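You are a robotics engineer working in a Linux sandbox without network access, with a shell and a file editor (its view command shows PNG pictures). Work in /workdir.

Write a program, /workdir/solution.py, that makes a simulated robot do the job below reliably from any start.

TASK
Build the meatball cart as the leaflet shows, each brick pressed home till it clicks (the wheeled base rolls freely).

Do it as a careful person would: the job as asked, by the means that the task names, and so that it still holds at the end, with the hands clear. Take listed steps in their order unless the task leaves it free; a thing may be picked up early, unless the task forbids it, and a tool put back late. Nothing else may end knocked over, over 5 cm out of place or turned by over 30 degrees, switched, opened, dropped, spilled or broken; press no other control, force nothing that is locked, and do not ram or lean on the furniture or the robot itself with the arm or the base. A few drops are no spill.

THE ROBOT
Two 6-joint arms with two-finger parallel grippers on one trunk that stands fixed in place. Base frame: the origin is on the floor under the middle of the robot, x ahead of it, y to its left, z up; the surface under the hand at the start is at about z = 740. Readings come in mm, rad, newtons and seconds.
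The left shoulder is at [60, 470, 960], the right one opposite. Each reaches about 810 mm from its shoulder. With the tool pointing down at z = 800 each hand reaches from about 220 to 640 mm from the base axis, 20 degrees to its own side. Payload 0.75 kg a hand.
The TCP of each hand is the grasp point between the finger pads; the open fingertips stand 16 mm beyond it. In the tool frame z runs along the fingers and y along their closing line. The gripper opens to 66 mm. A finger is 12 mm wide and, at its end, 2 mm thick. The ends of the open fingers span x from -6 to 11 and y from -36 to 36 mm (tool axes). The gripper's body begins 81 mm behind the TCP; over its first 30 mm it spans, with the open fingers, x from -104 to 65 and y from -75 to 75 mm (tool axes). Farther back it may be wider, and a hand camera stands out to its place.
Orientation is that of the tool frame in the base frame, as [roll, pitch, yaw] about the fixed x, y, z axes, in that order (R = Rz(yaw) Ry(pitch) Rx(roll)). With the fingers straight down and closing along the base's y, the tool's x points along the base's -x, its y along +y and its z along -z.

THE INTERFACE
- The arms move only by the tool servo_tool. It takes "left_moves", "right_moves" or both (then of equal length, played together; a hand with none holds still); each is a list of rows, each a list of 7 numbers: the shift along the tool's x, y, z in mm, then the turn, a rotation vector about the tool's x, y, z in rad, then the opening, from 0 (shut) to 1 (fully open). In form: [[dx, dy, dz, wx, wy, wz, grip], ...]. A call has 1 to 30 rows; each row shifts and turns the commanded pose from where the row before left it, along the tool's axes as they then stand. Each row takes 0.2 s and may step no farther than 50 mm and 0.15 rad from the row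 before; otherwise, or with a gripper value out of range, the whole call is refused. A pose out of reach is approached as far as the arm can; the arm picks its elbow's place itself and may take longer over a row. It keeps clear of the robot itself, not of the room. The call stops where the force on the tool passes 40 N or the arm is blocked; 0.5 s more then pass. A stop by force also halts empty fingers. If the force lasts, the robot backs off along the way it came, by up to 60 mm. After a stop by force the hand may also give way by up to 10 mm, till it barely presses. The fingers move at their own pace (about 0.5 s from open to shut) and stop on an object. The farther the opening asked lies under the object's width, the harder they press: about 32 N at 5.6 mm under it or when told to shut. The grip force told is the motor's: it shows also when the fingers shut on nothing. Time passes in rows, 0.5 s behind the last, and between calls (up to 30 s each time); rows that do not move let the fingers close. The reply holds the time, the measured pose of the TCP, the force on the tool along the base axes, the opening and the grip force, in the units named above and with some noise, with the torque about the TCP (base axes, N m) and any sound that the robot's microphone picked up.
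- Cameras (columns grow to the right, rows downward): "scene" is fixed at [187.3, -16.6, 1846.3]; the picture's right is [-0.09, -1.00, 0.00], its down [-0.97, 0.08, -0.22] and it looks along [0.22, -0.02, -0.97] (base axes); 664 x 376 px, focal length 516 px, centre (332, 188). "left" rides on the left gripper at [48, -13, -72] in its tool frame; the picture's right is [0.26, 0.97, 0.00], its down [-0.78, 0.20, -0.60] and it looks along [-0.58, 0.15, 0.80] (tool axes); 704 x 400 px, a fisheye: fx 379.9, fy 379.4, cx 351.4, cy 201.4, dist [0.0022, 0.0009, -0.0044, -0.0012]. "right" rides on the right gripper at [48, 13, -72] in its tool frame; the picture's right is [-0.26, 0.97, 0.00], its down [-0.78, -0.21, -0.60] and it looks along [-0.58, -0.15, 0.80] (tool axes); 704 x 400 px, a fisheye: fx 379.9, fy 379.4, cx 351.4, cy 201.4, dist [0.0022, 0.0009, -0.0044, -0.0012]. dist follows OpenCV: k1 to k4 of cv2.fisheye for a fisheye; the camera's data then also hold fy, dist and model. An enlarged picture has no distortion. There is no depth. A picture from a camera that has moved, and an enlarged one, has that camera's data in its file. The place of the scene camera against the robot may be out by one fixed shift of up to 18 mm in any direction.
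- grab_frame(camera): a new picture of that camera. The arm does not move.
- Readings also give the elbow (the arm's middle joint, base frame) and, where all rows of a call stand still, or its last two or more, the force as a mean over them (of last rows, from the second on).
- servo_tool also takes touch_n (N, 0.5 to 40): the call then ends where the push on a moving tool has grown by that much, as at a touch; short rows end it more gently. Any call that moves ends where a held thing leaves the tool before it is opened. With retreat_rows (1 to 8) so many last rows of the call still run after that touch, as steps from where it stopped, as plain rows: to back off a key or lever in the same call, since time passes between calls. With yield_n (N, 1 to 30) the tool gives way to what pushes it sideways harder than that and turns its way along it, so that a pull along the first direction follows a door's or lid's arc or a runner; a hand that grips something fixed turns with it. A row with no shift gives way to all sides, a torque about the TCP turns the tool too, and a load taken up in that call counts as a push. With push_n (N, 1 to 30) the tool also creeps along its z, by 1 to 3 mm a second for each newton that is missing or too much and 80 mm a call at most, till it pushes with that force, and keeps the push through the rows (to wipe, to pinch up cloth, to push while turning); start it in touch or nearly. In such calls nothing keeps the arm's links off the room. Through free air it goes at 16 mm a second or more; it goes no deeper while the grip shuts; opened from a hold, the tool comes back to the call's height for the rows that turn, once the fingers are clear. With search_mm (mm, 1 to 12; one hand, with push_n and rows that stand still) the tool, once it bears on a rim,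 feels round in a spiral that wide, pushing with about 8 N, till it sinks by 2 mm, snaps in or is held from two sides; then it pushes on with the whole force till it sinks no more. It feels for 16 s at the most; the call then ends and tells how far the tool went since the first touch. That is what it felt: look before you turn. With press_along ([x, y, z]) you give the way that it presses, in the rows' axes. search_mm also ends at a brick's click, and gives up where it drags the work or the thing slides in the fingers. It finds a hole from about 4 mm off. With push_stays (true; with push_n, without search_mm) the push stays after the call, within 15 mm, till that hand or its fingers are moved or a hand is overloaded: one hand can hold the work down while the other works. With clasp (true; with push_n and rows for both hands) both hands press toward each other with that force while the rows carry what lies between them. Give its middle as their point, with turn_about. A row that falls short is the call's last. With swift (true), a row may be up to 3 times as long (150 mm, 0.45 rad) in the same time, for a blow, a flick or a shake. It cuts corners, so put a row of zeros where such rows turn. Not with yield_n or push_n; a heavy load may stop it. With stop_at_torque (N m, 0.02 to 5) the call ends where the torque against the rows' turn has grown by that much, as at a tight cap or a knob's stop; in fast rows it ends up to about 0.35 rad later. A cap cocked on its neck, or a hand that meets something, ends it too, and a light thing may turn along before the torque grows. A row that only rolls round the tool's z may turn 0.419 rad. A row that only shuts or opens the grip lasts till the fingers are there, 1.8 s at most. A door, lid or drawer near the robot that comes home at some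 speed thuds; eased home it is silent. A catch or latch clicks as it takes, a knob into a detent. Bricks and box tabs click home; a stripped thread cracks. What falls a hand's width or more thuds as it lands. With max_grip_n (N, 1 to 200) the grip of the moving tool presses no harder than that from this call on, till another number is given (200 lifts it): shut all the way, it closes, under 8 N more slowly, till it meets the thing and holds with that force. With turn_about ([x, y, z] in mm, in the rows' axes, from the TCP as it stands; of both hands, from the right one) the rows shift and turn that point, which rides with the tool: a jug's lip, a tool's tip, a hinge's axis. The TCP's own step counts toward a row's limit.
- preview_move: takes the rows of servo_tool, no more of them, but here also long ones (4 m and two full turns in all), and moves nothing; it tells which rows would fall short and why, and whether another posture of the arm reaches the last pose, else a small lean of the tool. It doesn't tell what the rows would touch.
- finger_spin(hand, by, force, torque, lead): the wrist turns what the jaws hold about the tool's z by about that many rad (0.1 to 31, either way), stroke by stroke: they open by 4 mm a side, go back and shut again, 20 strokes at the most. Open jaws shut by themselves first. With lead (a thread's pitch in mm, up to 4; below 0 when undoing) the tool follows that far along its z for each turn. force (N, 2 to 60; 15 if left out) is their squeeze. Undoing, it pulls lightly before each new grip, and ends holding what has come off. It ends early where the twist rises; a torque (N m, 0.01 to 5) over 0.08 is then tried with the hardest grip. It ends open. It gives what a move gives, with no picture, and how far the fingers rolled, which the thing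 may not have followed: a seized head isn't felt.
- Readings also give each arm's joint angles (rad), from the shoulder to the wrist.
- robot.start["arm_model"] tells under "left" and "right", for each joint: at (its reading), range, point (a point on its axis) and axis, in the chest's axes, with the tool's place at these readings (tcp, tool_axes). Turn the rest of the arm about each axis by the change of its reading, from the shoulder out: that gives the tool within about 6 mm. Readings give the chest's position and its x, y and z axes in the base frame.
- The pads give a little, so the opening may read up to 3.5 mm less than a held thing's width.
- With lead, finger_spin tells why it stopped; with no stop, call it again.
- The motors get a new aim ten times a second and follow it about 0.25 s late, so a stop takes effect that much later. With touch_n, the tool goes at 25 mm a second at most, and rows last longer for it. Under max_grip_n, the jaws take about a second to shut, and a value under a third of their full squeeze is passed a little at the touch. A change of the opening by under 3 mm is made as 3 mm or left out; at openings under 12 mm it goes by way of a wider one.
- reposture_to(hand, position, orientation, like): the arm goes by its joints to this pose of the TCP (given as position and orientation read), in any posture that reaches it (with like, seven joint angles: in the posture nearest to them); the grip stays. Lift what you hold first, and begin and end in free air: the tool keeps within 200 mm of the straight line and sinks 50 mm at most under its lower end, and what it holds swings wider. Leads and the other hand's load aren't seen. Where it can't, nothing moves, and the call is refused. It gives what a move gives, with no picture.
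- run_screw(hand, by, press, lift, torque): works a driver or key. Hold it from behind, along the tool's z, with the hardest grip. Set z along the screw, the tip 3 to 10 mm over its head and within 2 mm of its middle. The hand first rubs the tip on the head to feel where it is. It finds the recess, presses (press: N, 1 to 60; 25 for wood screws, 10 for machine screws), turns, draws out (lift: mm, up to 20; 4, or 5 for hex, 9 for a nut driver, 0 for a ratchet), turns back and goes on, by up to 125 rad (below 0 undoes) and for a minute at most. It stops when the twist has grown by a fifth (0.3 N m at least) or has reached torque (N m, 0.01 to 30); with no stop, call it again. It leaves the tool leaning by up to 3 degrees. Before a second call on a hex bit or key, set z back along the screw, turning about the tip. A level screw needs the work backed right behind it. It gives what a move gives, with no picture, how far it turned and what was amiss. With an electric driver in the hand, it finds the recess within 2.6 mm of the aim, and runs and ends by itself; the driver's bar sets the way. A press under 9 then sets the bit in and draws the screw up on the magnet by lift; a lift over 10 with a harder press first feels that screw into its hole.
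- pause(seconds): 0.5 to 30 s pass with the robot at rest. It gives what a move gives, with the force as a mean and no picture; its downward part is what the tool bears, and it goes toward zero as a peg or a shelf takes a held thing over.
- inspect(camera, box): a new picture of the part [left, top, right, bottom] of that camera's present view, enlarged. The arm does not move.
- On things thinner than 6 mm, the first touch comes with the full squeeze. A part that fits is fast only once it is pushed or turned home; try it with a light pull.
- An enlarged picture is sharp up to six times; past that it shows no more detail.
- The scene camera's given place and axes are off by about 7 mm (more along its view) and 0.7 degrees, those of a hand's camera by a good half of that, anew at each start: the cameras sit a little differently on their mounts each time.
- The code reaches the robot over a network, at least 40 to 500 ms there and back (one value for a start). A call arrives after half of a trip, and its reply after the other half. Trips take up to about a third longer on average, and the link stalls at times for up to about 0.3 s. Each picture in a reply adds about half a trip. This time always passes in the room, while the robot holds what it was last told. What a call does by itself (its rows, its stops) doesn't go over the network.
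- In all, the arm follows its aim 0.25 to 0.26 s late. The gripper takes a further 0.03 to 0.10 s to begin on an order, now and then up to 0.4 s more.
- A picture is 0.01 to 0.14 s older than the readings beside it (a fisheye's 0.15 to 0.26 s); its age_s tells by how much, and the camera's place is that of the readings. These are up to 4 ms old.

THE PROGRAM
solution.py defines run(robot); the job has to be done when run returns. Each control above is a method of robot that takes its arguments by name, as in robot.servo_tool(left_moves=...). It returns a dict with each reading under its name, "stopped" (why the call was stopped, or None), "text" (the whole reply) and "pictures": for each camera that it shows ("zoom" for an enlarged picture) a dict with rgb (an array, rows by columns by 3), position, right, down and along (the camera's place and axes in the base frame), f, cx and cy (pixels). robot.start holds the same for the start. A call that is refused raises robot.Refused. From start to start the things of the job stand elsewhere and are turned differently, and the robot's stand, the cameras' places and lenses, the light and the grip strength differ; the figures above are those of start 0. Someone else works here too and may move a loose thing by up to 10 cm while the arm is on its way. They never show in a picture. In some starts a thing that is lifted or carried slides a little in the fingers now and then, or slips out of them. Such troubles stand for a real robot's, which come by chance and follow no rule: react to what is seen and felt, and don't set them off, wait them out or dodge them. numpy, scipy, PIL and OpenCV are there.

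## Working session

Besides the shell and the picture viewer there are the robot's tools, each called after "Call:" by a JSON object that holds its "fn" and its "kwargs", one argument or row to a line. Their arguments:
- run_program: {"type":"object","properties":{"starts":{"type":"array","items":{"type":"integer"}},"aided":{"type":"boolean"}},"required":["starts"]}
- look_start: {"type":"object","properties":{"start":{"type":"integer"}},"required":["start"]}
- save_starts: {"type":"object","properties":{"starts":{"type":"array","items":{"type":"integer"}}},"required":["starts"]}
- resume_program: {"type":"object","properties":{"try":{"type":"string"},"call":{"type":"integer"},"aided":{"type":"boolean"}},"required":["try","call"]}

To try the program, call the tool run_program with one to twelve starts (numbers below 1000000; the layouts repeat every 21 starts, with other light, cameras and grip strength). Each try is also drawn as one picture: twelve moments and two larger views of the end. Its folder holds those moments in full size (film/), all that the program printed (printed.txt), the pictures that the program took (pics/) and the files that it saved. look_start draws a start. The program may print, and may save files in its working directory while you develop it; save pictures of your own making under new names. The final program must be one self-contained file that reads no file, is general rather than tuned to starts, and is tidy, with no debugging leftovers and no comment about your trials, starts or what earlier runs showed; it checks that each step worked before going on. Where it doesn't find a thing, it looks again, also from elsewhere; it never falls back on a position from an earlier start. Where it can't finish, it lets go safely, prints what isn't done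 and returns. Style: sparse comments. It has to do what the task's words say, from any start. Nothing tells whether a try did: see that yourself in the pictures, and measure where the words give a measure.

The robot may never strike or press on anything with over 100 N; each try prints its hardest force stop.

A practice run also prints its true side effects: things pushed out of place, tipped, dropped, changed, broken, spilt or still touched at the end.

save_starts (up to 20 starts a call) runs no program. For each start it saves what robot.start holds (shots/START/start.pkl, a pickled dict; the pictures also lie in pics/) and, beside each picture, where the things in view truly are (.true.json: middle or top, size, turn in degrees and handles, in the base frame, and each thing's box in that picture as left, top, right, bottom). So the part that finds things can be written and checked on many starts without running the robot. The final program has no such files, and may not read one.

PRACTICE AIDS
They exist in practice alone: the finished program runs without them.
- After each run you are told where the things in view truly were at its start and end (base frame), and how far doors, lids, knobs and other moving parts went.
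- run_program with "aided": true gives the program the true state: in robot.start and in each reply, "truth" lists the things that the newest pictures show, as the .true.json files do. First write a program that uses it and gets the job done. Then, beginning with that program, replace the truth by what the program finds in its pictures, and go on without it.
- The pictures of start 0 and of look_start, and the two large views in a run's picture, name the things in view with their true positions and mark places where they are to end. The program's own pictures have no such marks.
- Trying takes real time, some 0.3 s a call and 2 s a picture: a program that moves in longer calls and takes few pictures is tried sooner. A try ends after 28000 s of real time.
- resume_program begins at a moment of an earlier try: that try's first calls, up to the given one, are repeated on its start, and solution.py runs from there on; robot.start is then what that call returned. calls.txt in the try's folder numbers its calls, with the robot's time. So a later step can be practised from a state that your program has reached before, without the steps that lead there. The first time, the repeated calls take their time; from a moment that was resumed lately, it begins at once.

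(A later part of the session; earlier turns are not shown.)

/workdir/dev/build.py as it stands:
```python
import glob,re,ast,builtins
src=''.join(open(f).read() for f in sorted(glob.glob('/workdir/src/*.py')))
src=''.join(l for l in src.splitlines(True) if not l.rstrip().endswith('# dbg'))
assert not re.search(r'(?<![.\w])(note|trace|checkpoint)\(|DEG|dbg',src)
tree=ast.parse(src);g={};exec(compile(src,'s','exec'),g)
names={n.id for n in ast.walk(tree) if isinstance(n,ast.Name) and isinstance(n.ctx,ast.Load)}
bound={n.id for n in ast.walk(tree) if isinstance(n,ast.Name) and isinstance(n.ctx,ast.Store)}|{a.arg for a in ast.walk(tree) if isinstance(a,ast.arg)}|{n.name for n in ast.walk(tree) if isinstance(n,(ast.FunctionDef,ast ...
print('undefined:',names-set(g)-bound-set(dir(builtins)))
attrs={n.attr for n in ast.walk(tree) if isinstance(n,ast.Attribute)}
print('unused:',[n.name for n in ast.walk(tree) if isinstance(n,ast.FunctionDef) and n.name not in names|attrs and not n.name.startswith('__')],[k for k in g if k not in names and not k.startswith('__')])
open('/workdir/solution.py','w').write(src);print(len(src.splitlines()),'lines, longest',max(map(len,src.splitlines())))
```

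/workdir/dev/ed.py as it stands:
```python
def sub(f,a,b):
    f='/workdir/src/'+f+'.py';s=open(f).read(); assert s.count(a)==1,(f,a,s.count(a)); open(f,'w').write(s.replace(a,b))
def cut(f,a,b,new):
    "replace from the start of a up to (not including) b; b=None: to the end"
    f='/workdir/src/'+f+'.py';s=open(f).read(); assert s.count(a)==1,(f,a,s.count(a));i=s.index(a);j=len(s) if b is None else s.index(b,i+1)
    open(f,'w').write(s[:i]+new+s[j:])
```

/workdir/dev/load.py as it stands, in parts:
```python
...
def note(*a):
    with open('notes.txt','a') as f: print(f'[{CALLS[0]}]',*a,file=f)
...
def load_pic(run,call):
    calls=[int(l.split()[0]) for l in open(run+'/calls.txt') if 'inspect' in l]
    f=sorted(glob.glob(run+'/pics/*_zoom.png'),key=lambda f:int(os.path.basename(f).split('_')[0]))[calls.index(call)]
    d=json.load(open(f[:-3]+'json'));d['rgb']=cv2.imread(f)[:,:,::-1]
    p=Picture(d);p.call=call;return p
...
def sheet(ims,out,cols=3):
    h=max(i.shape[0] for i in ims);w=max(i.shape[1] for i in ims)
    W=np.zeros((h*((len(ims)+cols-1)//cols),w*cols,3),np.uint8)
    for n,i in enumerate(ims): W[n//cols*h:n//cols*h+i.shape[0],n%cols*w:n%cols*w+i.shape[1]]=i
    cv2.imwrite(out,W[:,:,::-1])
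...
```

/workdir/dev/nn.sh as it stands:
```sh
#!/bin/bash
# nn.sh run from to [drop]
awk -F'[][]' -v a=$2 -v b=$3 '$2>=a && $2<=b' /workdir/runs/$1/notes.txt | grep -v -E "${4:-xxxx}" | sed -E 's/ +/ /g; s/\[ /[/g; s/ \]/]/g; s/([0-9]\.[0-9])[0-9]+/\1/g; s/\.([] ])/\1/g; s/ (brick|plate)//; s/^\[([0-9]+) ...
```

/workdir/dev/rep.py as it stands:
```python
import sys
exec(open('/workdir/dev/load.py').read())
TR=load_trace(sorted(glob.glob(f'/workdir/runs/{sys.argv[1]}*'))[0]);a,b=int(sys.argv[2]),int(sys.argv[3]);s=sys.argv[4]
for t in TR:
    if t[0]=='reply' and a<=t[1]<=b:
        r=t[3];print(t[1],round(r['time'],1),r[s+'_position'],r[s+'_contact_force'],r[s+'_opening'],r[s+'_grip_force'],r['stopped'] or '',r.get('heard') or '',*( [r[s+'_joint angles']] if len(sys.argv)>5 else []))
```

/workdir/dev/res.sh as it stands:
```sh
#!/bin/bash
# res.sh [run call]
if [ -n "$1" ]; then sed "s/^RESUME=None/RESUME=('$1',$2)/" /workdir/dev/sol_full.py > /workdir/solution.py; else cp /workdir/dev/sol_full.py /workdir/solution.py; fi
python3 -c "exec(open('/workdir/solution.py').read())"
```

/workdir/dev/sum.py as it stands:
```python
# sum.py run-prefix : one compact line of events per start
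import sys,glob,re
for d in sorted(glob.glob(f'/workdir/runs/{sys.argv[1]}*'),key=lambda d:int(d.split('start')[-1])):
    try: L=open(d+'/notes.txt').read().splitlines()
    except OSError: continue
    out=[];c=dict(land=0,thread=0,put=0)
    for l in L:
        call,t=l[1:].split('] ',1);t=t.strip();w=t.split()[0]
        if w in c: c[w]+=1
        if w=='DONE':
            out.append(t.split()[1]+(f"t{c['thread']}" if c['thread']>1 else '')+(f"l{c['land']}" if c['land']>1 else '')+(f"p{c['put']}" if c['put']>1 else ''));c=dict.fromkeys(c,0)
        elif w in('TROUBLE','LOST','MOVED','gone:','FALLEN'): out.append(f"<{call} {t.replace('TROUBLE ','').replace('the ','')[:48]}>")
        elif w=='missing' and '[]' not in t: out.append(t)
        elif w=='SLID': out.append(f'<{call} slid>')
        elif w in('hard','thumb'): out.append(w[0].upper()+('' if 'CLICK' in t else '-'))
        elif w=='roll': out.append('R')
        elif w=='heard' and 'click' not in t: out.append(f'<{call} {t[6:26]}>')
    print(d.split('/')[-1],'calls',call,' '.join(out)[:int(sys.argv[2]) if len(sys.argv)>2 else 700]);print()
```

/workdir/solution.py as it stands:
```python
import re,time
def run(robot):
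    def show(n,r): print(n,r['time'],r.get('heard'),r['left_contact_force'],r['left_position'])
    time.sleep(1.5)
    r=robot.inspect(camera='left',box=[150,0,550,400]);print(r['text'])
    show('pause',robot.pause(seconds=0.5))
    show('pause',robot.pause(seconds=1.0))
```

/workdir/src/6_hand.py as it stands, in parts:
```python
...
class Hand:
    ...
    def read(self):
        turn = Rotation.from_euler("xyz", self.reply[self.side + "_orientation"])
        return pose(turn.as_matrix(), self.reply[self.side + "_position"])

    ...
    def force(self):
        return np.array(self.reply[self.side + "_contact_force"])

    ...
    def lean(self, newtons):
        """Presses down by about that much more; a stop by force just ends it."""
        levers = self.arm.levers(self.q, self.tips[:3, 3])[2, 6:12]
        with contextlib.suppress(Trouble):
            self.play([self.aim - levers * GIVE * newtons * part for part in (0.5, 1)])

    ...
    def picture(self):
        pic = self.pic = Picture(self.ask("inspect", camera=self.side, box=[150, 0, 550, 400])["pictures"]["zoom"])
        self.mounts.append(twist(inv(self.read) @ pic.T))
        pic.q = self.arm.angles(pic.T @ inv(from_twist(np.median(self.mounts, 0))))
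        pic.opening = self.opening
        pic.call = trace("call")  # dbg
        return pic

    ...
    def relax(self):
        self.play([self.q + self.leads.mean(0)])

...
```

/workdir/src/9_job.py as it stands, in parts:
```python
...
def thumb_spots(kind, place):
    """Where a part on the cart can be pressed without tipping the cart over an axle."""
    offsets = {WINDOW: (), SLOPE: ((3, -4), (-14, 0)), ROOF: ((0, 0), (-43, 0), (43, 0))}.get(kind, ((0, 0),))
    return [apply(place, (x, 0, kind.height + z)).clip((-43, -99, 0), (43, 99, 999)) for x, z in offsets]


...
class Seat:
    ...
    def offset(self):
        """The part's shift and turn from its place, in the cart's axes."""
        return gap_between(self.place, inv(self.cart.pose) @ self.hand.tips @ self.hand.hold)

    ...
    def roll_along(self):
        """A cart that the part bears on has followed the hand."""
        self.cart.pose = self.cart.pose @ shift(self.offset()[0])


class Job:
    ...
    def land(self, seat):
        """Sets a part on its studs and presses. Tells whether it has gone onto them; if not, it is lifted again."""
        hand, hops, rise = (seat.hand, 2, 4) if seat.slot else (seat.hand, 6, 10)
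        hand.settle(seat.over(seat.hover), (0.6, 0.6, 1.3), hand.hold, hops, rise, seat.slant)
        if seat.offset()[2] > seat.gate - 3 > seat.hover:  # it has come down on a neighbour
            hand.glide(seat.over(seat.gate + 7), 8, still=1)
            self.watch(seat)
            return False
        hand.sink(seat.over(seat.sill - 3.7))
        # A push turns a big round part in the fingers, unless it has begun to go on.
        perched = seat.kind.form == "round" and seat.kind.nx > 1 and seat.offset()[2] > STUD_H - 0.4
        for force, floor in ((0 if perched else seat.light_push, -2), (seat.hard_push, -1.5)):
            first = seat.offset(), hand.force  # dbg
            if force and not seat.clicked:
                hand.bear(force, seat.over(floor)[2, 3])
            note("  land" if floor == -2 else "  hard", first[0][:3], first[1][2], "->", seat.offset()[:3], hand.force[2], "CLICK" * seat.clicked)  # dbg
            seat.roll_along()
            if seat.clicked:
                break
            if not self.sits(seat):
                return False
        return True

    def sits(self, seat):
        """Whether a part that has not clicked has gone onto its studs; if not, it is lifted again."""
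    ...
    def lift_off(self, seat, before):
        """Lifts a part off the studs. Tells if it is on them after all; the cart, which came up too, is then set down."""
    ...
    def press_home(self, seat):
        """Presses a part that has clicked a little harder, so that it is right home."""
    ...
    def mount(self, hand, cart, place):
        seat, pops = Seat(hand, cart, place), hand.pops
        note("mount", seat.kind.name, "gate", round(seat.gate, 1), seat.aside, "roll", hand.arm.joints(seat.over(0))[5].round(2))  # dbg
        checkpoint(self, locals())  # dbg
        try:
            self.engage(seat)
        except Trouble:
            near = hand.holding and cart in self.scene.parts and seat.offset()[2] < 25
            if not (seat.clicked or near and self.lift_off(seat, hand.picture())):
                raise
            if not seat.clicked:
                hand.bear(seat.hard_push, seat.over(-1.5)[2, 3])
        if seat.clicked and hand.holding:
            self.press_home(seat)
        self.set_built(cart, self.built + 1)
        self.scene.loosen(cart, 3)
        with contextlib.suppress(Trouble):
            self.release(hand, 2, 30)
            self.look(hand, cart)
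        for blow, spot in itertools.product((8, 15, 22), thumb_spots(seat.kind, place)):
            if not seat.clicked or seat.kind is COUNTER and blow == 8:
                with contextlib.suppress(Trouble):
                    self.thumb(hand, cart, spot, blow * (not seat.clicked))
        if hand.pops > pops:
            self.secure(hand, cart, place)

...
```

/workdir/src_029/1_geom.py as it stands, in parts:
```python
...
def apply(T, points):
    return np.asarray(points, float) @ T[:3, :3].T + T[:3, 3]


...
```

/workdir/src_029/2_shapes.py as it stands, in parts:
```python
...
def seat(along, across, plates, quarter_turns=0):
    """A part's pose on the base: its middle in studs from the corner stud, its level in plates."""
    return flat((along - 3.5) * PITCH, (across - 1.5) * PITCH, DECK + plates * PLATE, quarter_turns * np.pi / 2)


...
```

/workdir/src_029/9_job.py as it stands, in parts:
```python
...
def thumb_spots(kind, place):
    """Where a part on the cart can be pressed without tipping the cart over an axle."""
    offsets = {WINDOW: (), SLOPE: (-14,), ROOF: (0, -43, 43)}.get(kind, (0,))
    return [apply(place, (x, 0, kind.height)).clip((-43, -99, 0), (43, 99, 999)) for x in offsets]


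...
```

```bash
cd /workdir; cat > /tmp/e.py <<'E'
exec(open('/workdir/dev/ed.py').read())
sub('9_job','''    offsets = {WINDOW: (), SLOPE: ((3, -4), (-14, 0)), ROOF: ((0, 0), (-43, 0), (43, 0))}.get(kind, ((0, 0),))
    return [apply(place, (x, 0, kind.height + z)).clip((-43, -99, 0), (43, 99, 999)) for x, z in offsets]
''','''    offsets = {WINDOW: (), SLOPE: (-14,), ROOF: (0, -43, 43)}.get(kind, (0,))
    return [apply(place, (x, 0, kind.height)).clip((-43, -99, 0), (43, 99, 999)) for x in offsets]
''')
sub('9_job','''            seat.roll_along()
            if seat.clicked:
                break
            if not self.sits(seat):
''','''            if not seat.clicked:  # no click must fall into the time of a picture, which brings no sound
                hand.lean(-max(hand.force[2] / 2, 4))
                note("  eased", seat.offset()[:3], hand.force[2], "CLICK" * seat.clicked)  # dbg
            seat.roll_along()
            if seat.clicked:
                break
            if not self.sits(seat):
''')
sub('9_job','''            if not (seat.clicked or near and self.lift_off(seat, hand.picture())):
''','''            if near and not seat.clicked:
                hand.relax()
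            if not (seat.clicked or near and self.lift_off(seat, hand.picture())):
''')
E
python3 /tmp/e.py; bash dev/res.sh 029_start15 172; grep -n "def lean" -A6 src/6_hand.py
```

```text
153:    def lean(self, newtons):
154-        """Presses down by about that much more; a stop by force just ends it."""
155-        levers = self.arm.levers(self.q, self.tips[:3, 3])[2, 6:12]
156-        with contextlib.suppress(Trouble):
157-            self.play([self.aim - levers * GIVE * newtons * part for part in (0.5, 1)])
158-
159-    def bear(self, force, floor):
```

Call:
{"fn": "resume_program", "kwargs": {
  "try": "029_start15",
  "call": 172
}}

```text
start 15: the program ran to its end; ended at 1503 s after 671 calls; force stops 3, the hardest at 42 N; side effects: none; picture: runs/035_start15/film.png
truly, at the start (base frame, mm): dark grey wheeled base middle [565.0, 299.0, 758.0], turned -156.0 degrees; blue two-by-four brick middle [396.0, -354.0, 752.0], turned 96.0 degrees; blue two-by-four brick middle [435.0, 212.0, 752.0], turned -96.0 degrees; white one-by-four brick middle [432.0, 81.0, 752.0], turned -140.0 degrees; light green round brick middle [541.0, -226.0, 752.0], turned -14.0 degrees; yellow three-by-four building plate middle [548.0, -398.0, 745.0], turned -97.0 degrees; yellow three-by-four building plate middle [530.0, 47.0, 745.0], turned 79.0 degrees; grey round brick middle [519.0, -53.0, 752.0], turned 177.0 degrees; black two-by-two building plate middle [583.0, -151.0, 745.0], turned 1.0 degrees; orange two-by-two brick middle [382.0, 477.0, 752.0], turned 6.0 degrees; white round brick middle [338.0, -382.0, 752.0], turned 131.0 degrees; red round brick middle [559.0, 108.0, 752.0], turned 161.0 degrees; brown round brick middle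 [367.0, 206.0, 752.0], turned -52.0 degrees; white one-by-four window frame middle [366.0, -29.0, 761.0], turned -80.0 degrees; white one-by-four window frame middle [397.0, -92.0, 761.0], turned -168.0 degrees; red two-by-eight building plate middle [283.0, -254.0, 745.0], turned -75.0 degrees
truly, at the end (base frame, mm): dark grey wheeled base middle [476.0, 386.0, 758.0], turned -170.0 degrees; blue two-by-four brick middle [524.0, 394.0, 784.0], turned 100.0 degrees; blue two-by-four brick middle [429.0, 377.0, 784.0], turned -80.0 degrees; white one-by-four brick middle [481.0, 362.0, 784.0], turned -170.0 degrees; light green round brick middle [474.0, 401.0, 784.0], turned 100.0 degrees; yellow three-by-four building plate middle [516.0, 392.0, 797.0], turned -80.0 degrees; yellow three-by-four building plate middle [437.0, 379.0, 797.0], turned 100.0 degrees; grey round brick middle [474.0, 401.0, 803.0], turned -80.0 degrees; black two-by-two building plate middle [474.0, 401.0, 816.0], turned 100.0 degrees; orange two-by-two brick middle [445.0, 380.0, 809.0], turned 10.0 degrees; white round brick middle [511.0, 375.0, 809.0], turned -170.0 degrees; red round brick middle [457.0, 358.0, 809.0], turned 94.0 degrees; brown round brick middle [496.0, 413.0, 809.0], turned -8.0 degrees; white one-by-four window frame middle [421.0, 376.0, 819.0], turned 100.0 degrees; white one-by-four window frame middle [532.0, 395.0, 819.0], turned 100.0 degrees; red two-by-eight building plate middle [476.0, 386.0, 841.0], turned -170.0 degrees
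The cart is built, and every part has clicked.
```

```bash
cd /workdir; ls runs | tail -4; bash dev/nn.sh 035_start15 172 215 'look|  at ' | head -40; python3 dev/sum.py 035 400; grep -c eased runs/035_start15/notes.txt; grep -B1 -A2 "eased" runs/035_start15/notes.txt | grep -v "held\|look" | cut -c1-110 | head -50
```

```text
032_start13
033_start13
034_start13
035_start15
172 mount green round gate 4.3 [0 0 0] roll 0.0
174 held 0.7 69 [0.4 0.1 -0.5 -0.1 0.0 -0.1] | slid 0.7 
176 held 0.7 72 [0.4 0.1 -0.5 -0.1 -0.0 -0.1] | slid 0.8 
182 heard click
182 land [1.8 -0.4 3.3] 8.5 -> [-0.9 -0.2 -0.2] 17.9 CLICK
183 home [0.5 -0.1 -0.3] 26.5
187 pick yellow 3x4 left [530 46] cost 10 tilt 0.6 off 0 z 3.7 open 61.6 
191 shut 46.8 27.6
193 held 0.6 167 [-0.1 0.0 -0.2 0.0 -0.1 -0.0] | slid 0.6 
193 put yellow 3x4 [440 120] 0.0
196 held 0.7 191 [-0.2 0.0 -0.0 -0.0 -0.1 -0.0] | slid 0.7 
197 down [-0.7 0.1 0.3 0.0 -0.1 0] [-5.3 7.5 7.9]
201 pick yellow 3x4 left [441 119] cost 7 tilt -0.0 off 4 z 0.8 open 61.6 
205 shut 46.8 26.5
207 held 0.7 201 [-0.6 0.0 0.1 0.1 0.0 -0.1] | slid 0.7 
207 mount yellow 3x4 gate 4.3 [0 0 0] roll 1.1
209 held 0.8 209 [-0.6 0.0 0.0 0.1 0.1 -0.1] | slid 0.8 
211 held 0.8 206 [-0.6 0.0 -0.0 0.0 0.1 -0.1] | slid 0.8 
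035_start15 calls 841 H- <225 slid> T 4l2 H T- 5 6 7 R 8 9 <440 slid> 10 11l2 <531 pop> 12 <555 cart is not where it was> <564 MOVED cart 31> <588 pop> T- T- T- T- T- T- 13p2 R 14 15l3 16 17 18

8
[216]   land [1.57 0.   3.33] 9.8 -> [ 1.95 -0.12  2.91] 21.7 
[217]   eased [ 1.93 -0.22  2.91] 10.2 
[218]   seen [ 0.14  0.02  2.76 -0.27 -0.23 -0.03] 0.88 149
[223]   hard [ 0.   -0.22  3.03] 10.2 -> [-8.29  0.36 -3.07] 35.1 
[224]   eased [-8.72  0.26 -3.46] 16.0 
[225]   SLID [-0.81  0.08 -3.97  0.13 -0.29 -0.26]
--
[270]   land [1.42 0.51 3.81] 8.6 -> [-0.23  0.58  1.01] 21.3 
[271]   eased [0.58 0.3  1.02] 10.4 
[272]   seen [-0.13 -0.01  1.59  0.39 -0.87  0.1 ] 0.67 79
--
[490]   land [ 1.31 -0.72  4.12] 11.4 -> [ 1.65 -0.74  4.  ] 16.5 
[491]   eased [ 1.24 -0.75  4.1 ] 6.3 
[492]   seen [-0.42 -0.92  4.3  -0.19 -0.75 -0.02] 0.77 209
--
[696] heard click
[696]   eased [ 0.55 -0.37  2.14] 8.7 CLICK
[698]   home [ 1.15 -0.03  1.73] 18.7
[698]   roll back -55.65698959831093
--
[723]   land [3.97 0.76 7.02] 14.7 -> [3.39 0.65 6.02] 20.3 
[724]   eased [3.13 0.6  6.12] 9.1 
[725]   seen [ 1.47  0.66  5.21 -0.07 -0.18  0.13] 0.65 213
--
[734]   land [ 1.69 -0.35  6.25] 11.1 -> [ 1.34 -0.3   6.06] 21.1 
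[735]   eased [ 0.89 -0.31  6.05] 6.4 
[736]   seen [-1.99 -0.32  5.76 -0.09 -1.62 -0.29] 0.64 232
--
[801] heard click
[801]   eased [-2.69 -0.17  0.32] 4.5 CLICK
[802]   home [ 0.19 -0.15  0.21] 12.0
```

```bash
cd /workdir; bash dev/nn.sh 035_start15 515 700 'look|  at |held' | head -70
```

```text
521 thread [-2.1 1.1 14.0 -0.1 0.1 0.2] [-6 2 3]
527 heard click
527 land [4.6 -0.0 2.9] 7.3 -> [4.7 -0.1 -0.3] 12.8 CLICK
529 home [-7.9 0.6 -9.9] 11.4
531 heard pop
532 heard click
533 DONE 12 window frame loose 0 cpu 40
533 pick window frame right [396 -93] cost 9 tilt -0.1 off 0 z 25.4 open 29.6 
537 shut 14.6 27.0
539 put window frame [380 0] 0.0
542 down [0.8 -0.9 0.2 -0.2 0.0 0.0] [1.3 2.8 6.2]
546 pick window frame left [380 1] cost 4 tilt -0.0 off 0 z 27.1 open 29.6 
551 shut 14.6 27.4
553 mount window frame gate 19.2 [1 0 0] roll 1.3
555 weak 0.1 0.9 87
555 TROUBLE the cart is not where it was
555 put window frame [480 170] 0.0
558 down [-0.5 0.5 0.0 -0.0 0.0 0.1] [1.2 0.4 5.6]
564 weak 0.1 1.0 140
564 MOVED cart 31
564 found: cart [501 390] -> [532 395] 0.7 564
564 pick window frame left [480 169] cost 1 tilt -0.0 off 0 z 27.1 open 29.6 
568 shut 14.6 26.5
570 mount window frame gate 19.2 [1 0 0] roll -1.8
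579 thread [3.2 -1.1 12.8 0.2 0.2 0.0] [20 -2 -4]
584 heard click
584 land [-0.3 -0.1 4.1] -2.6 -> [-4.6 0.1 0.0] 12.1 CLICK
586 home [-1.3 0.1 -0.7] 18.4
588 heard pop
598 thumb [32 -16 76.4] [-0.3 0 0.0] [4 -0.6 38.5] 
608 thumb [24 24 76.4] [2.3 0.1 5.0] [-4.9 0.2 0.6] 
621 thumb [0 -24 50.8] [2.4 0.5 4.3] [3.9 -0.4 36.2] 
634 thumb [0 16 76.4] [0.1 0.9 0.8] [-2.8 0.6 -0.6] 
646 thumb [-24 -24 76.4] [2.0 0.4 5.1] [-2.9 1.1 -0.6] 
660 thumb [-32 0 76.4] [0.8 0.6 0.1] [7.3 -2.3 39.4] 
663 DONE 13 window frame loose 1 cpu 46
663 pick red 2x8 right [282 -255] cost 14 tilt -0.7 off 0 z 4.2 open 45.6 
668 shut 30.8 26.8
670 put red 2x8 [460 120] 0.0
674 down [0.6 -1.9 -0.0 -0.2 0.4 -0.2] [-13.1 -16.7 6.6]
678 pick red 2x8 left [460 122] cost 2 tilt -0.0 off 0 z 0.8 open 45.6 
683 shut 30.8 27.2
685 mount red 2x8 gate 4.3 [0 0 0] roll -0.2
695 land [1.5 -0.2 3.7] 6.5 -> [0.5 -0.3 2.0] 21.4 
696 heard click
696 eased [0.5 -0.3 2.1] 8.7 CLICK
698 home [1.1 -0.0 1.7] 18.7
698 roll back -55.6
```

```bash
cd /workdir; head -3 runs/035_start15/calls.txt; tail -2 runs/035_start15/calls.txt; python3 dev/rep.py 035_start15 524 533 left | cut -c1-100;  python3 dev/rep.py 035_start15 580 590 left | cut -c1-100; bash dev/nn.sh 035_start15 698 850 'look|  at |held|pick|put|shut|down' | head -40; for r in runs/02[5-9]*/notes.txt; do awk -v f=$r '/mount/{n=$3" "$4} /heard.*pop/{print substr(f,6,11), n, $0}' $r; done | awk '{k=$1" "$2" "$3; c[k]++; if(c[k]==1) print}' | cut -c1-80
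```

```text
1 0.8 s reposture_to
2 3.6 s servo_tool
3 4.5 s reposture_to
842 1501.6 s servo_tool
843 1502.9 s servo_tool
524 954.7 [433.3, 375.4, 841.7] [0.6, 0.1, 11.3] 14.6 27.3  
525 955.8 [432.5, 375.3, 839.5] [2.2, 0.6, 11.8] 14.6 27.1  
526 956.9 [432.4, 375.2, 839.4] [-0.9, 1.1, 11.0] 14.6 27.0  
527 958.0 [431.9, 374.8, 838.9] [0.1, 0.0, 12.8] 14.6 27.5  click
528 959.2 [430.1, 374.5, 835.9] [-1.6, -0.7, 10.9] 14.7 26.8  
529 960.3 [425.0, 373.8, 829.2] [2.2, -1.1, 11.4] 13.9 26.9  
530 961.2 [424.7, 373.7, 828.8] [0.7, -0.3, -3.1] 13.9 27.4  
531 962.3 [424.7, 373.6, 829.2] [-1.4, 0.1, -3.1] 19.7 0.1  pop
532 964.4 [425.0, 372.8, 861.8] [0.4, 0.2, -7.5] 19.7 0.1  click
580 1052.9 [584.0, 408.6, 851.6] [18.9, -1.9, -3.4] 14.6 27.0  
581 1054.6 [582.8, 408.8, 844.7] [14.4, -0.5, -2.6] 14.6 27.0  
582 1055.7 [582.4, 408.7, 844.5] [13.9, -1.1, 7.4] 14.6 27.0  
583 1056.9 [581.6, 408.3, 844.5] [4.1, -0.2, 9.5] 14.6 27.0  
584 1058.0 [578.9, 408.2, 840.6] [8.5, 0.0, 12.1] 14.6 27.3  click
585 1059.1 [578.1, 408.2, 840.4] [0.0, -0.6, 14.9] 14.6 27.1  
586 1060.2 [577.7, 408.1, 839.9] [6.0, -1.0, 18.4] 14.6 27.3  
587 1061.1 [577.4, 407.9, 839.5] [9.4, -1.2, 0.5] 14.6 26.9  
588 1062.2 [577.9, 407.8, 839.5] [9.0, 0.4, -1.3] 19.6 0.1  pop
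589 1064.3 [577.7, 407.3, 868.9] [2.3, 1.0, -7.9] 19.6 0.0  
698 home [1.1 -0.0 1.7] 18.7
698 roll back -55.6
704 DONE 14 red 2x8 loose 1 cpu 49
710 mount white 2x2 gate 4.3 [0 0 0] roll -0.3
723 land [3.9 0.7 7.0] 14.7 -> [3.3 0.6 6.0] 20.3 
724 eased [3.1 0.6 6.1] 9.1 
725 seen [1.4 0.6 5.2 -0.0 -0.1 0.1] 0.6 213
728 along 0.3 17362
734 land [1.6 -0.3 6.2] 11.1 -> [1.3 -0.3 6.0] 21.1 
735 eased [0.8 -0.3 6.0] 6.4 
736 seen [-1.9 -0.3 5.7 -0.0 -1.6 -0.2] 0.6 232
739 along 0.3 17375
746 heard click
746 land [2.5 0.0 4.7] 8.2 -> [1.2 0.2 1.7] 12.6 CLICK
748 home [-1.6 0.3 -0.1] 21.4
752 DONE 15 white 2x2 loose 1 cpu 52
758 mount red sloped gate 19.2 [-1 0 0] roll -0.3
766 thread [-2.5 1.8 12.6 -0.1 0.1 -0.1] [-8 3 2]
771 heard click
771 land [4.1 -0.4 3.8] 6.0 -> [5.1 -0.3 0.2] 17.1 CLICK
773 home [-0.5 -0.1 0.3] 28.0
777 DONE 16 red sloped loose 1 cpu 53
785 mount red sloped gate 19.2 [1 0 0] roll -0.3
794 thread [2.5 -0.5 14.9 -0.1 -0.2 0.0] [2 -0 4]
800 land [1.7 -0.4 5.4] 10.4 -> [-0.6 -0.2 4.1] 27.2 
801 heard click
801 eased [-2.6 -0.1 0.3] 4.5 CLICK
802 home [0.1 -0.1 0.2] 12.0
806 DONE 17 red sloped loose 1 cpu 55
827 mount yellow round gate 4.3 [0 0 0] roll -0.3
836 heard click
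836 land [1.7 0.6 3.1] 7.8 -> [0.0 0.3 0.1] 13.5 CLICK
837 heard click
837 home [-0.5 0.5 -0.3] 19.9
841 DONE 18 yellow round loose 0 cpu 59
025_start0/ yellow round [722] heard pop
025_start3/ yellow 3x4 [206] heard pop
025_start8/ brown 1x1 [433] heard pop
027_start6/ white round [566] heard pop
027_start7/ grey round [513] heard pop
029_start1/ red 2x8 [648] heard pop
029_start13 red sloped [731] heard pop
029_start15 green round [211] heard pop
```

```bash
cd /workdir; cat > /tmp/e.py <<'E'
exec(open('/workdir/dev/ed.py').read())
sub('9_job','''        if seat.clicked and hand.holding:
            self.press_home(seat)
''','''        if seat.clicked and hand.holding and seat.kind is not WINDOW:
            self.press_home(seat)
''')
sub('9_job','''            if not seat.clicked or seat.kind is COUNTER and blow == 8:
''','''            if not seat.clicked or blow == 8 and (seat.kind is COUNTER or self.loose > 0):
''')
E
python3 /tmp/e.py; python3 dev/build.py; grep -n "note(\|trace(\|checkpoint\|DEG" solution.py | head; awk 'length>125' solution.py | wc -l
```

```text
undefined: set()
unused: [] []
2242 lines, longest 148
1165:        return np.sqrt(np.trace(H @ self.cover @ H.T))
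15
```

Call:
{"fn": "run_program", "kwargs": {
  "starts": [17,18]
}}

```text
start 17: the program ran to its end; ended at 1781 s after 1058 calls; force stops 1, the hardest at 40 N; side effects: none; picture: runs/036_start17/film.png
truly, at the start (base frame, mm): dark grey wheeled base middle [601.0, 230.0, 758.0], turned 109.0 degrees; blue two-by-four brick middle [525.0, -116.0, 752.0], turned 84.0 degrees; blue two-by-four brick middle [470.0, 354.0, 752.0], turned 21.0 degrees; white one-by-four brick middle [352.0, -127.0, 752.0], turned 115.0 degrees; light green round brick middle [361.0, -254.0, 752.0], turned -177.0 degrees; yellow three-by-four building plate middle [404.0, -382.0, 745.0], turned 128.0 degrees; yellow three-by-four building plate middle [532.0, -11.0, 745.0], turned 81.0 degrees; grey round brick middle [282.0, -308.0, 752.0], turned -16.0 degrees; black two-by-two building plate middle [560.0, -223.0, 745.0], turned 60.0 degrees; orange two-by-two brick middle [294.0, -159.0, 752.0], turned 85.0 degrees; white round brick middle [503.0, -328.0, 752.0], turned -99.0 degrees; red round brick middle [337.0, 44.0, 752.0], turned 163.0 degrees; brown round brick middle [589.0, 78.0, 752.0], turned 175.0 degrees; white one-by-four window frame middle [445.0, 33.0, 761.0], turned 119.0 degrees; white one-by-four window frame middle [516.0, -269.0, 761.0], turned 180.0 degrees; red two-by-eight building plate middle [513.0, -502.0, 745.0], turned 65.0 degrees
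truly, at the end (base frame, mm): dark grey wheeled base middle [433.0, 258.0, 758.0], turned -51.0 degrees; blue two-by-four brick middle [403.0, 295.0, 784.0], turned -141.0 degrees; blue two-by-four brick middle [463.0, 220.0, 784.0], turned 39.0 degrees; white one-by-four brick middle [452.0, 273.0, 784.0], turned -51.0 degrees; light green round brick middle [421.0, 248.0, 784.0], turned -141.0 degrees; yellow three-by-four building plate middle [458.0, 226.0, 797.0], turned -141.0 degrees; yellow three-by-four building plate middle [408.0, 289.0, 797.0], turned 39.0 degrees; grey round brick middle [420.0, 248.0, 803.0], turned 39.0 degrees; black two-by-two building plate middle [420.0, 247.0, 816.0], turned 129.0 degrees; orange two-by-two brick middle [453.0, 233.0, 809.0], turned 129.0 degrees; white round brick middle [425.0, 293.0, 809.0], turned -51.0 degrees; red round brick middle [467.0, 254.0, 809.0], turned -97.0 degrees; brown round brick middle [399.0, 261.0, 809.0], turned 67.0 degrees; white one-by-four window frame middle [469.0, 214.0, 819.0], turned -141.0 degrees; white one-by-four window frame middle [398.0, 301.0, 819.0], turned 39.0 degrees; red two-by-eight building plate middle [406.0, 291.0, 842.0], turned 129.0 degrees
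Stopping: the cart is nowhere to be seen.
Not done: the yellow round brick of step 11.
Not done: 1 of the parts came loose and did not click again.

start 18: the program ran to its end; ended at 696 s after 377 calls; force stops 0; side effects: none; picture: runs/036_start18/film.png
truly, at the start (base frame, mm): dark grey wheeled base middle [407.0, 156.0, 758.0], turned -76.0 degrees; blue two-by-four brick middle [271.0, 44.0, 752.0], turned 149.0 degrees; blue two-by-four brick middle [455.0, 454.0, 752.0], turned -25.0 degrees; white one-by-four brick middle [503.0, 316.0, 752.0], turned 105.0 degrees; light green round brick middle [288.0, -22.0, 752.0], turned 113.0 degrees; yellow three-by-four building plate middle [324.0, -352.0, 745.0], turned 168.0 degrees; yellow three-by-four building plate middle [343.0, 586.0, 745.0], turned -101.0 degrees; grey round brick middle [534.0, -186.0, 752.0], turned -175.0 degrees; black two-by-two building plate middle [391.0, -226.0, 745.0], turned 134.0 degrees; orange two-by-two brick middle [543.0, 17.0, 752.0], turned -99.0 degrees; white round brick middle [459.0, -264.0, 752.0], turned -68.0 degrees; red round brick middle [418.0, 557.0, 752.0], turned -128.0 degrees; brown round brick middle [305.0, 189.0, 752.0], turned 147.0 degrees; white one-by-four window frame middle [434.0, 335.0, 761.0], turned -12.0 degrees; white one-by-four window frame middle [239.0, -362.0, 761.0], turned -46.0 degrees; red two-by-eight building plate middle [408.0, -44.0, 745.0], turned -60.0 degrees
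truly, at the end (base frame, mm): dark grey wheeled base middle [360.0, 205.0, 758.0], turned -64.0 degrees; blue two-by-four brick middle [381.0, 162.0, 784.0], turned -154.0 degrees; blue two-by-four brick middle [338.0, 248.0, 784.0], turned -154.0 degrees; white one-by-four brick middle [338.0, 195.0, 784.0], turned 116.0 degrees; light green round brick middle [374.0, 212.0, 784.0], turned 116.0 degrees; yellow three-by-four building plate middle [342.0, 241.0, 797.0], turned -154.0 degrees; yellow three-by-four building plate middle [343.0, 586.0, 745.0], turned -101.0 degrees; grey round brick middle [534.0, -186.0, 752.0], turned -175.0 degrees; black two-by-two building plate middle [226.0, 61.0, 745.0], turned -91.0 degrees; orange two-by-two brick middle [543.0, 17.0, 752.0], turned -99.0 degrees; white round brick middle [459.0, -264.0, 752.0], turned -68.0 degrees; red round brick middle [418.0, 557.0, 752.0], turned -128.0 degrees; brown round brick middle [335.0, 359.0, 752.0], turned 173.0 degrees; white one-by-four window frame middle [434.0, 335.0, 761.0], turned -12.0 degrees; white one-by-four window frame middle [285.0, 12.0, 761.0], turned 60.0 degrees; red two-by-eight building plate middle [408.0, -44.0, 745.0], turned -60.0 degrees
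Stopping: there is no way to take a part.
Not done: the yellow 3x4 plate of step 4.
Not done: the grey round brick of step 5.
Not done: the black 2x2 plate of step 5.
Not done: the white round brick of step 6.
Not done: the orange 2x2 brick of step 6.
Not done: the red 1x1 round brick of step 7.
Not done: the brown 1x1 round brick of step 7.
Not done: the window frame of step 8.
Not done: the window frame of step 8.
Not done: the red 2x8 plate of step 9.
Not done: the white 2x2 brick of step 10.
Not done: the red sloped brick of step 10.
Not done: the red sloped brick of step 10.
Not done: the yellow round brick of step 11.
```

View /workdir/runs/036_start17/film.png

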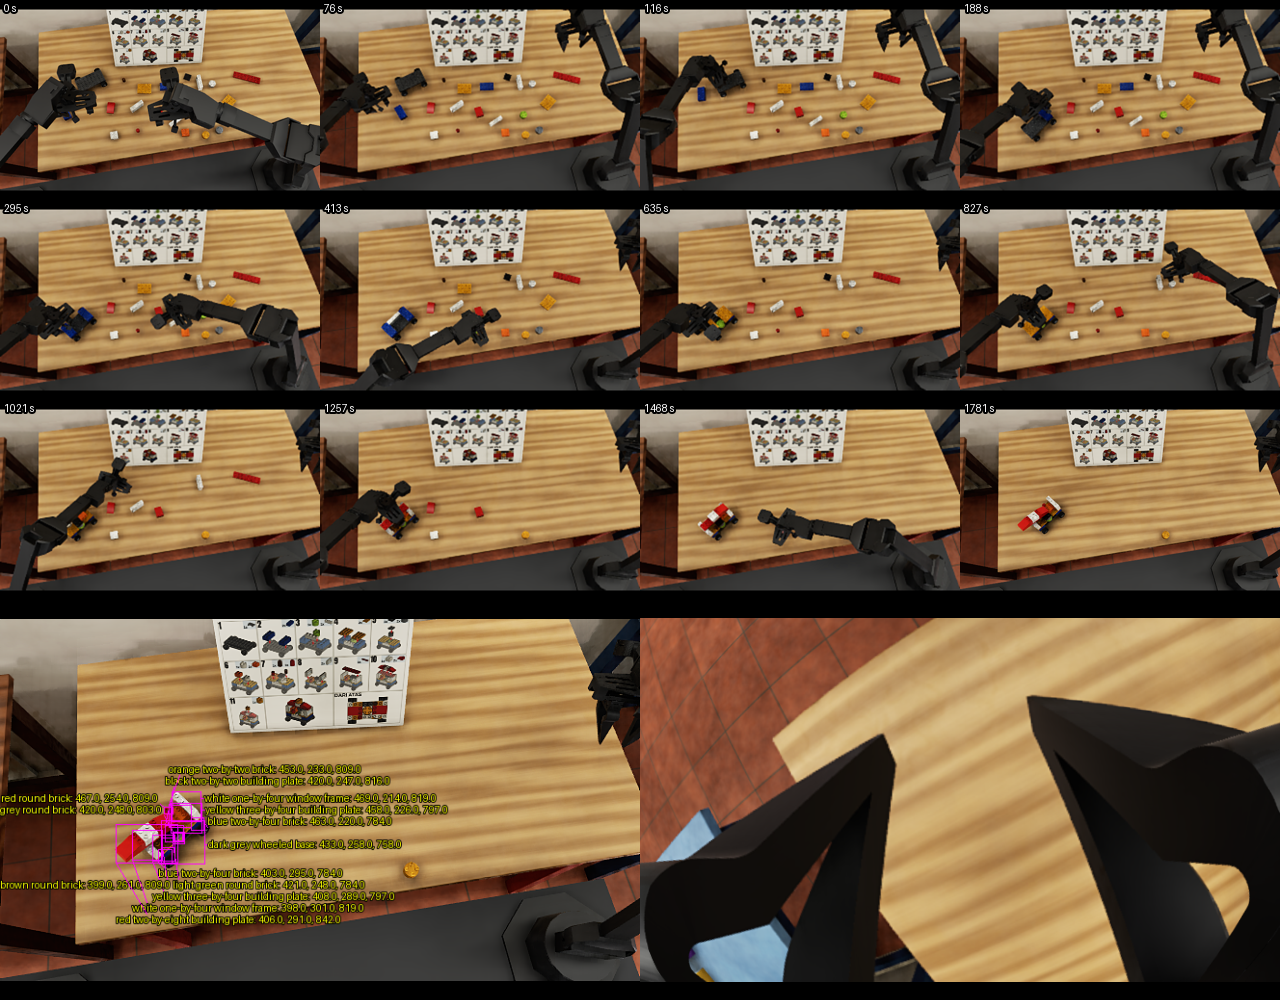

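View /workdir/runs/036_start18/film.png

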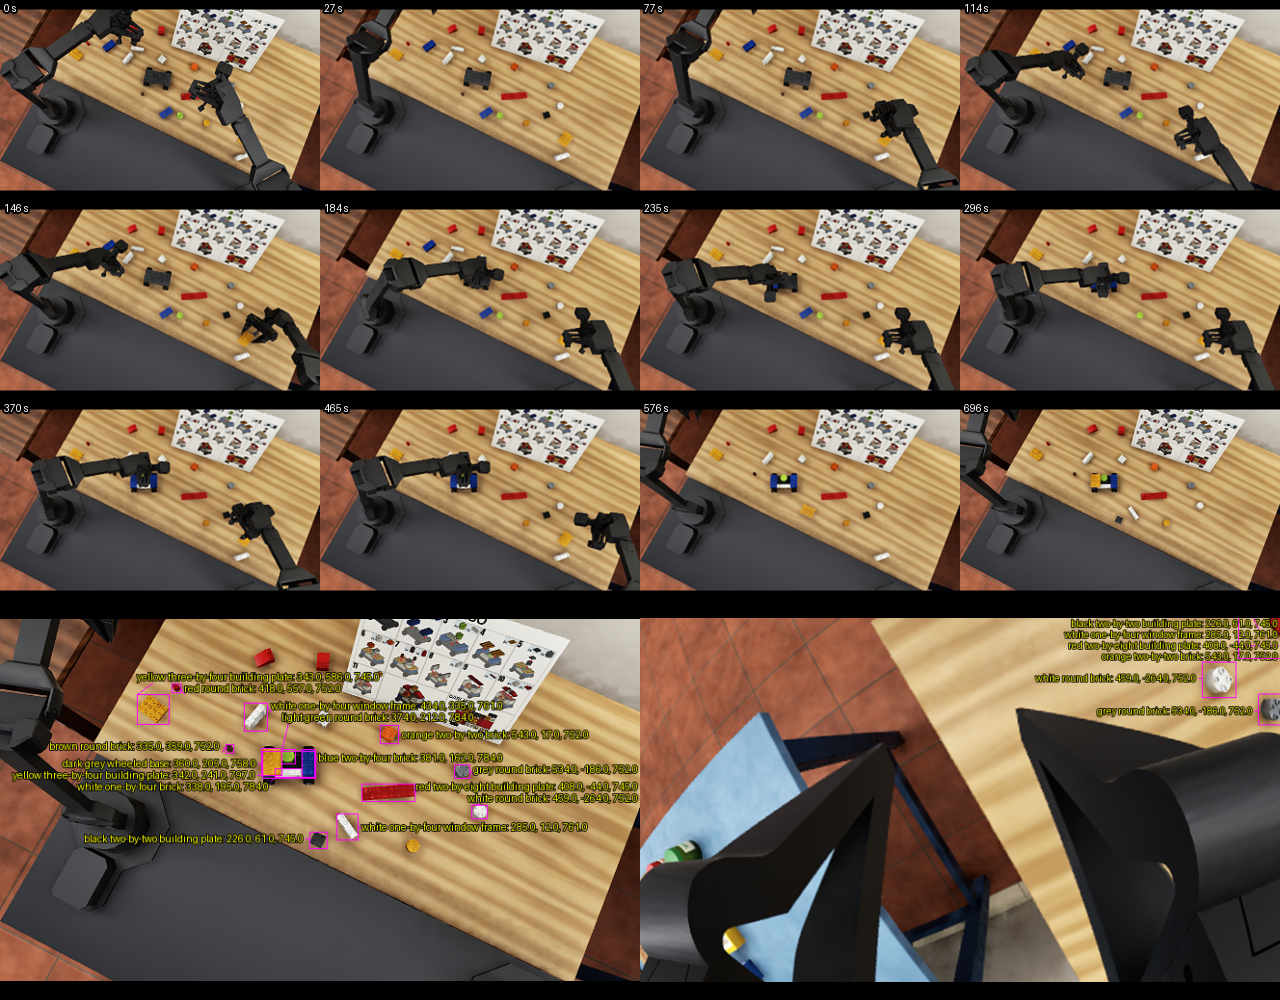

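```bash
cd /workdir; cp solution.py dev/sol_036.py; ls runs/036_start17 runs/036_start18; cat dev/show.py; ls runs/036_start17/pics | wc -l
```

```text
runs/036_start17:
calls.txt
film
film.png
pics
printed.txt
solution.py

runs/036_start18:
calls.txt
film
film.png
pics
printed.txt
solution.py
# show.py run calls [o=overlay] [z=zoom on focus]
import sys
exec(open('/workdir/dev/load.py').read())
ims=[];opt=sys.argv[-1] if not sys.argv[-1][0].isdigit() else '';args=sys.argv[1:-1] if opt else sys.argv[1:]
for run,calls in zip(args[::2],args[1::2]):
  run=sorted(glob.glob(f'/workdir/runs/{run}*'))[0];TR=load_trace(run)
  for c in map(int,calls.split(',')):
    pic=load_pic(run,c);T=[t for t in TR if t[0]=='track' and t[2]==c]
    items=[(kind_of(t[3]).shape,t[4]) for t in T]+[(kind_of(t[3]).shape,t[4]) for t in TR if t[0]=='held' and t[2]==c]
    sc=2 if 'z' in opt else 1
    im=overlay(pic,items if 'o' in opt else [],sc)
    if 'g' in opt: im=(255*(im/255.)**.6).astype(np.uint8)
    if 'z' in opt:
        f=[(kind_of(t[3]),t[4]) for t in TR if t[0]=='held' and t[2]==c]+[(kind_of(t[3]),t[4]) for t in T if t[9]]
        u,v=(pic.project(apply(f[0][1],[0,0,f[0][0].height/2]))*2).clip(250,1408-250).astype(int) if f else (704,704);im=im[v-250:v+250,u-250:u+250].copy()
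    if 's' in opt: im=cv2.resize(im,None,fx=.7,fy=.7,interpolation=cv2.INTER_AREA)
    cv2.putText(im,str(c),(5,25),0,.9,(255,255,0),2);ims.append(im)
sheet(ims,'/tmp/s.png',min(len(ims),4 if ('z' in opt or 's' in opt) else 3))
550
```

```bash
cd /workdir; cat > dev/raw.py <<'E'
# raw.py run from to [every]: hand pictures of a run without a trace
import sys
exec(open('/workdir/dev/load.py').read())
run=sorted(glob.glob(f'/workdir/runs/{sys.argv[1]}*'))[0];a,b=int(sys.argv[2]),int(sys.argv[3]);ev=int(sys.argv[4]) if len(sys.argv)>4 else 1
L=[l.split() for l in open(run+'/calls.txt') if 'inspect' in l];ims=[]
for l in [l for l in L if a<=int(l[0])<=b][::ev]:
    im=cv2.resize(load_pic(run,int(l[0])).rgb,None,fx=.42,fy=.42,interpolation=cv2.INTER_AREA);im=(255*(im/255.)**.7).astype(np.uint8)
    cv2.putText(im,l[0]+' '+l[1],(5,18),0,.6,(0,255,255),2);ims.append(im)
sheet(ims,'/tmp/s.png',5);print(len(ims))
E
awk '$2>1380 && $2<1385' runs/036_start17/calls.txt | head -1; grep inspect runs/036_start17/calls.txt | awk '$2>1330{printf "%s:%d ", $1,$2}'; python3 dev/raw.py 036_start17 860 985
```

```text
813 1381.6 s servo_tool
783:1335 791:1344 801:1358 803:1361 808:1369 810:1376 812:1378 816:1385 825:1397 828:1400 836:1409 848:1432 851:1440 854:1447 860:1458 863:1465 868:1472 871:1482 876:1490 878:1497 880:1499 885:1508 890:1515 893:1517 898:1527 906:1539 909:1542 914:1551 921:1561 924:1564 926:1565 929:1568 931:1573 936:1579 938:1582 940:1585 945:1593 947:1598 949:1601 953:1607 965:1625 967:1629 969:1635 971:1642 973:1647 975:1651 977:1657 979:1661 981:1663 983:1666 985:1669 987:1671 989:1675 991:1677 993:1679 995:1682 997:1684 999:1687 1001:1690 1003:1692 1006:1697 1009:1706 1012:1713 1014:1717 1016:1720 1018:1722 1020:1725 1022:1728 1024:1730 1026:1732 1028:1734 1030:1737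 1032:1739 1034:1742 1036:1744 1038:1747 1040:1749 1043:1755 1045:1759 1048:1765 1050:1769 1052:1771 1054:1774 1056:1776 37
```

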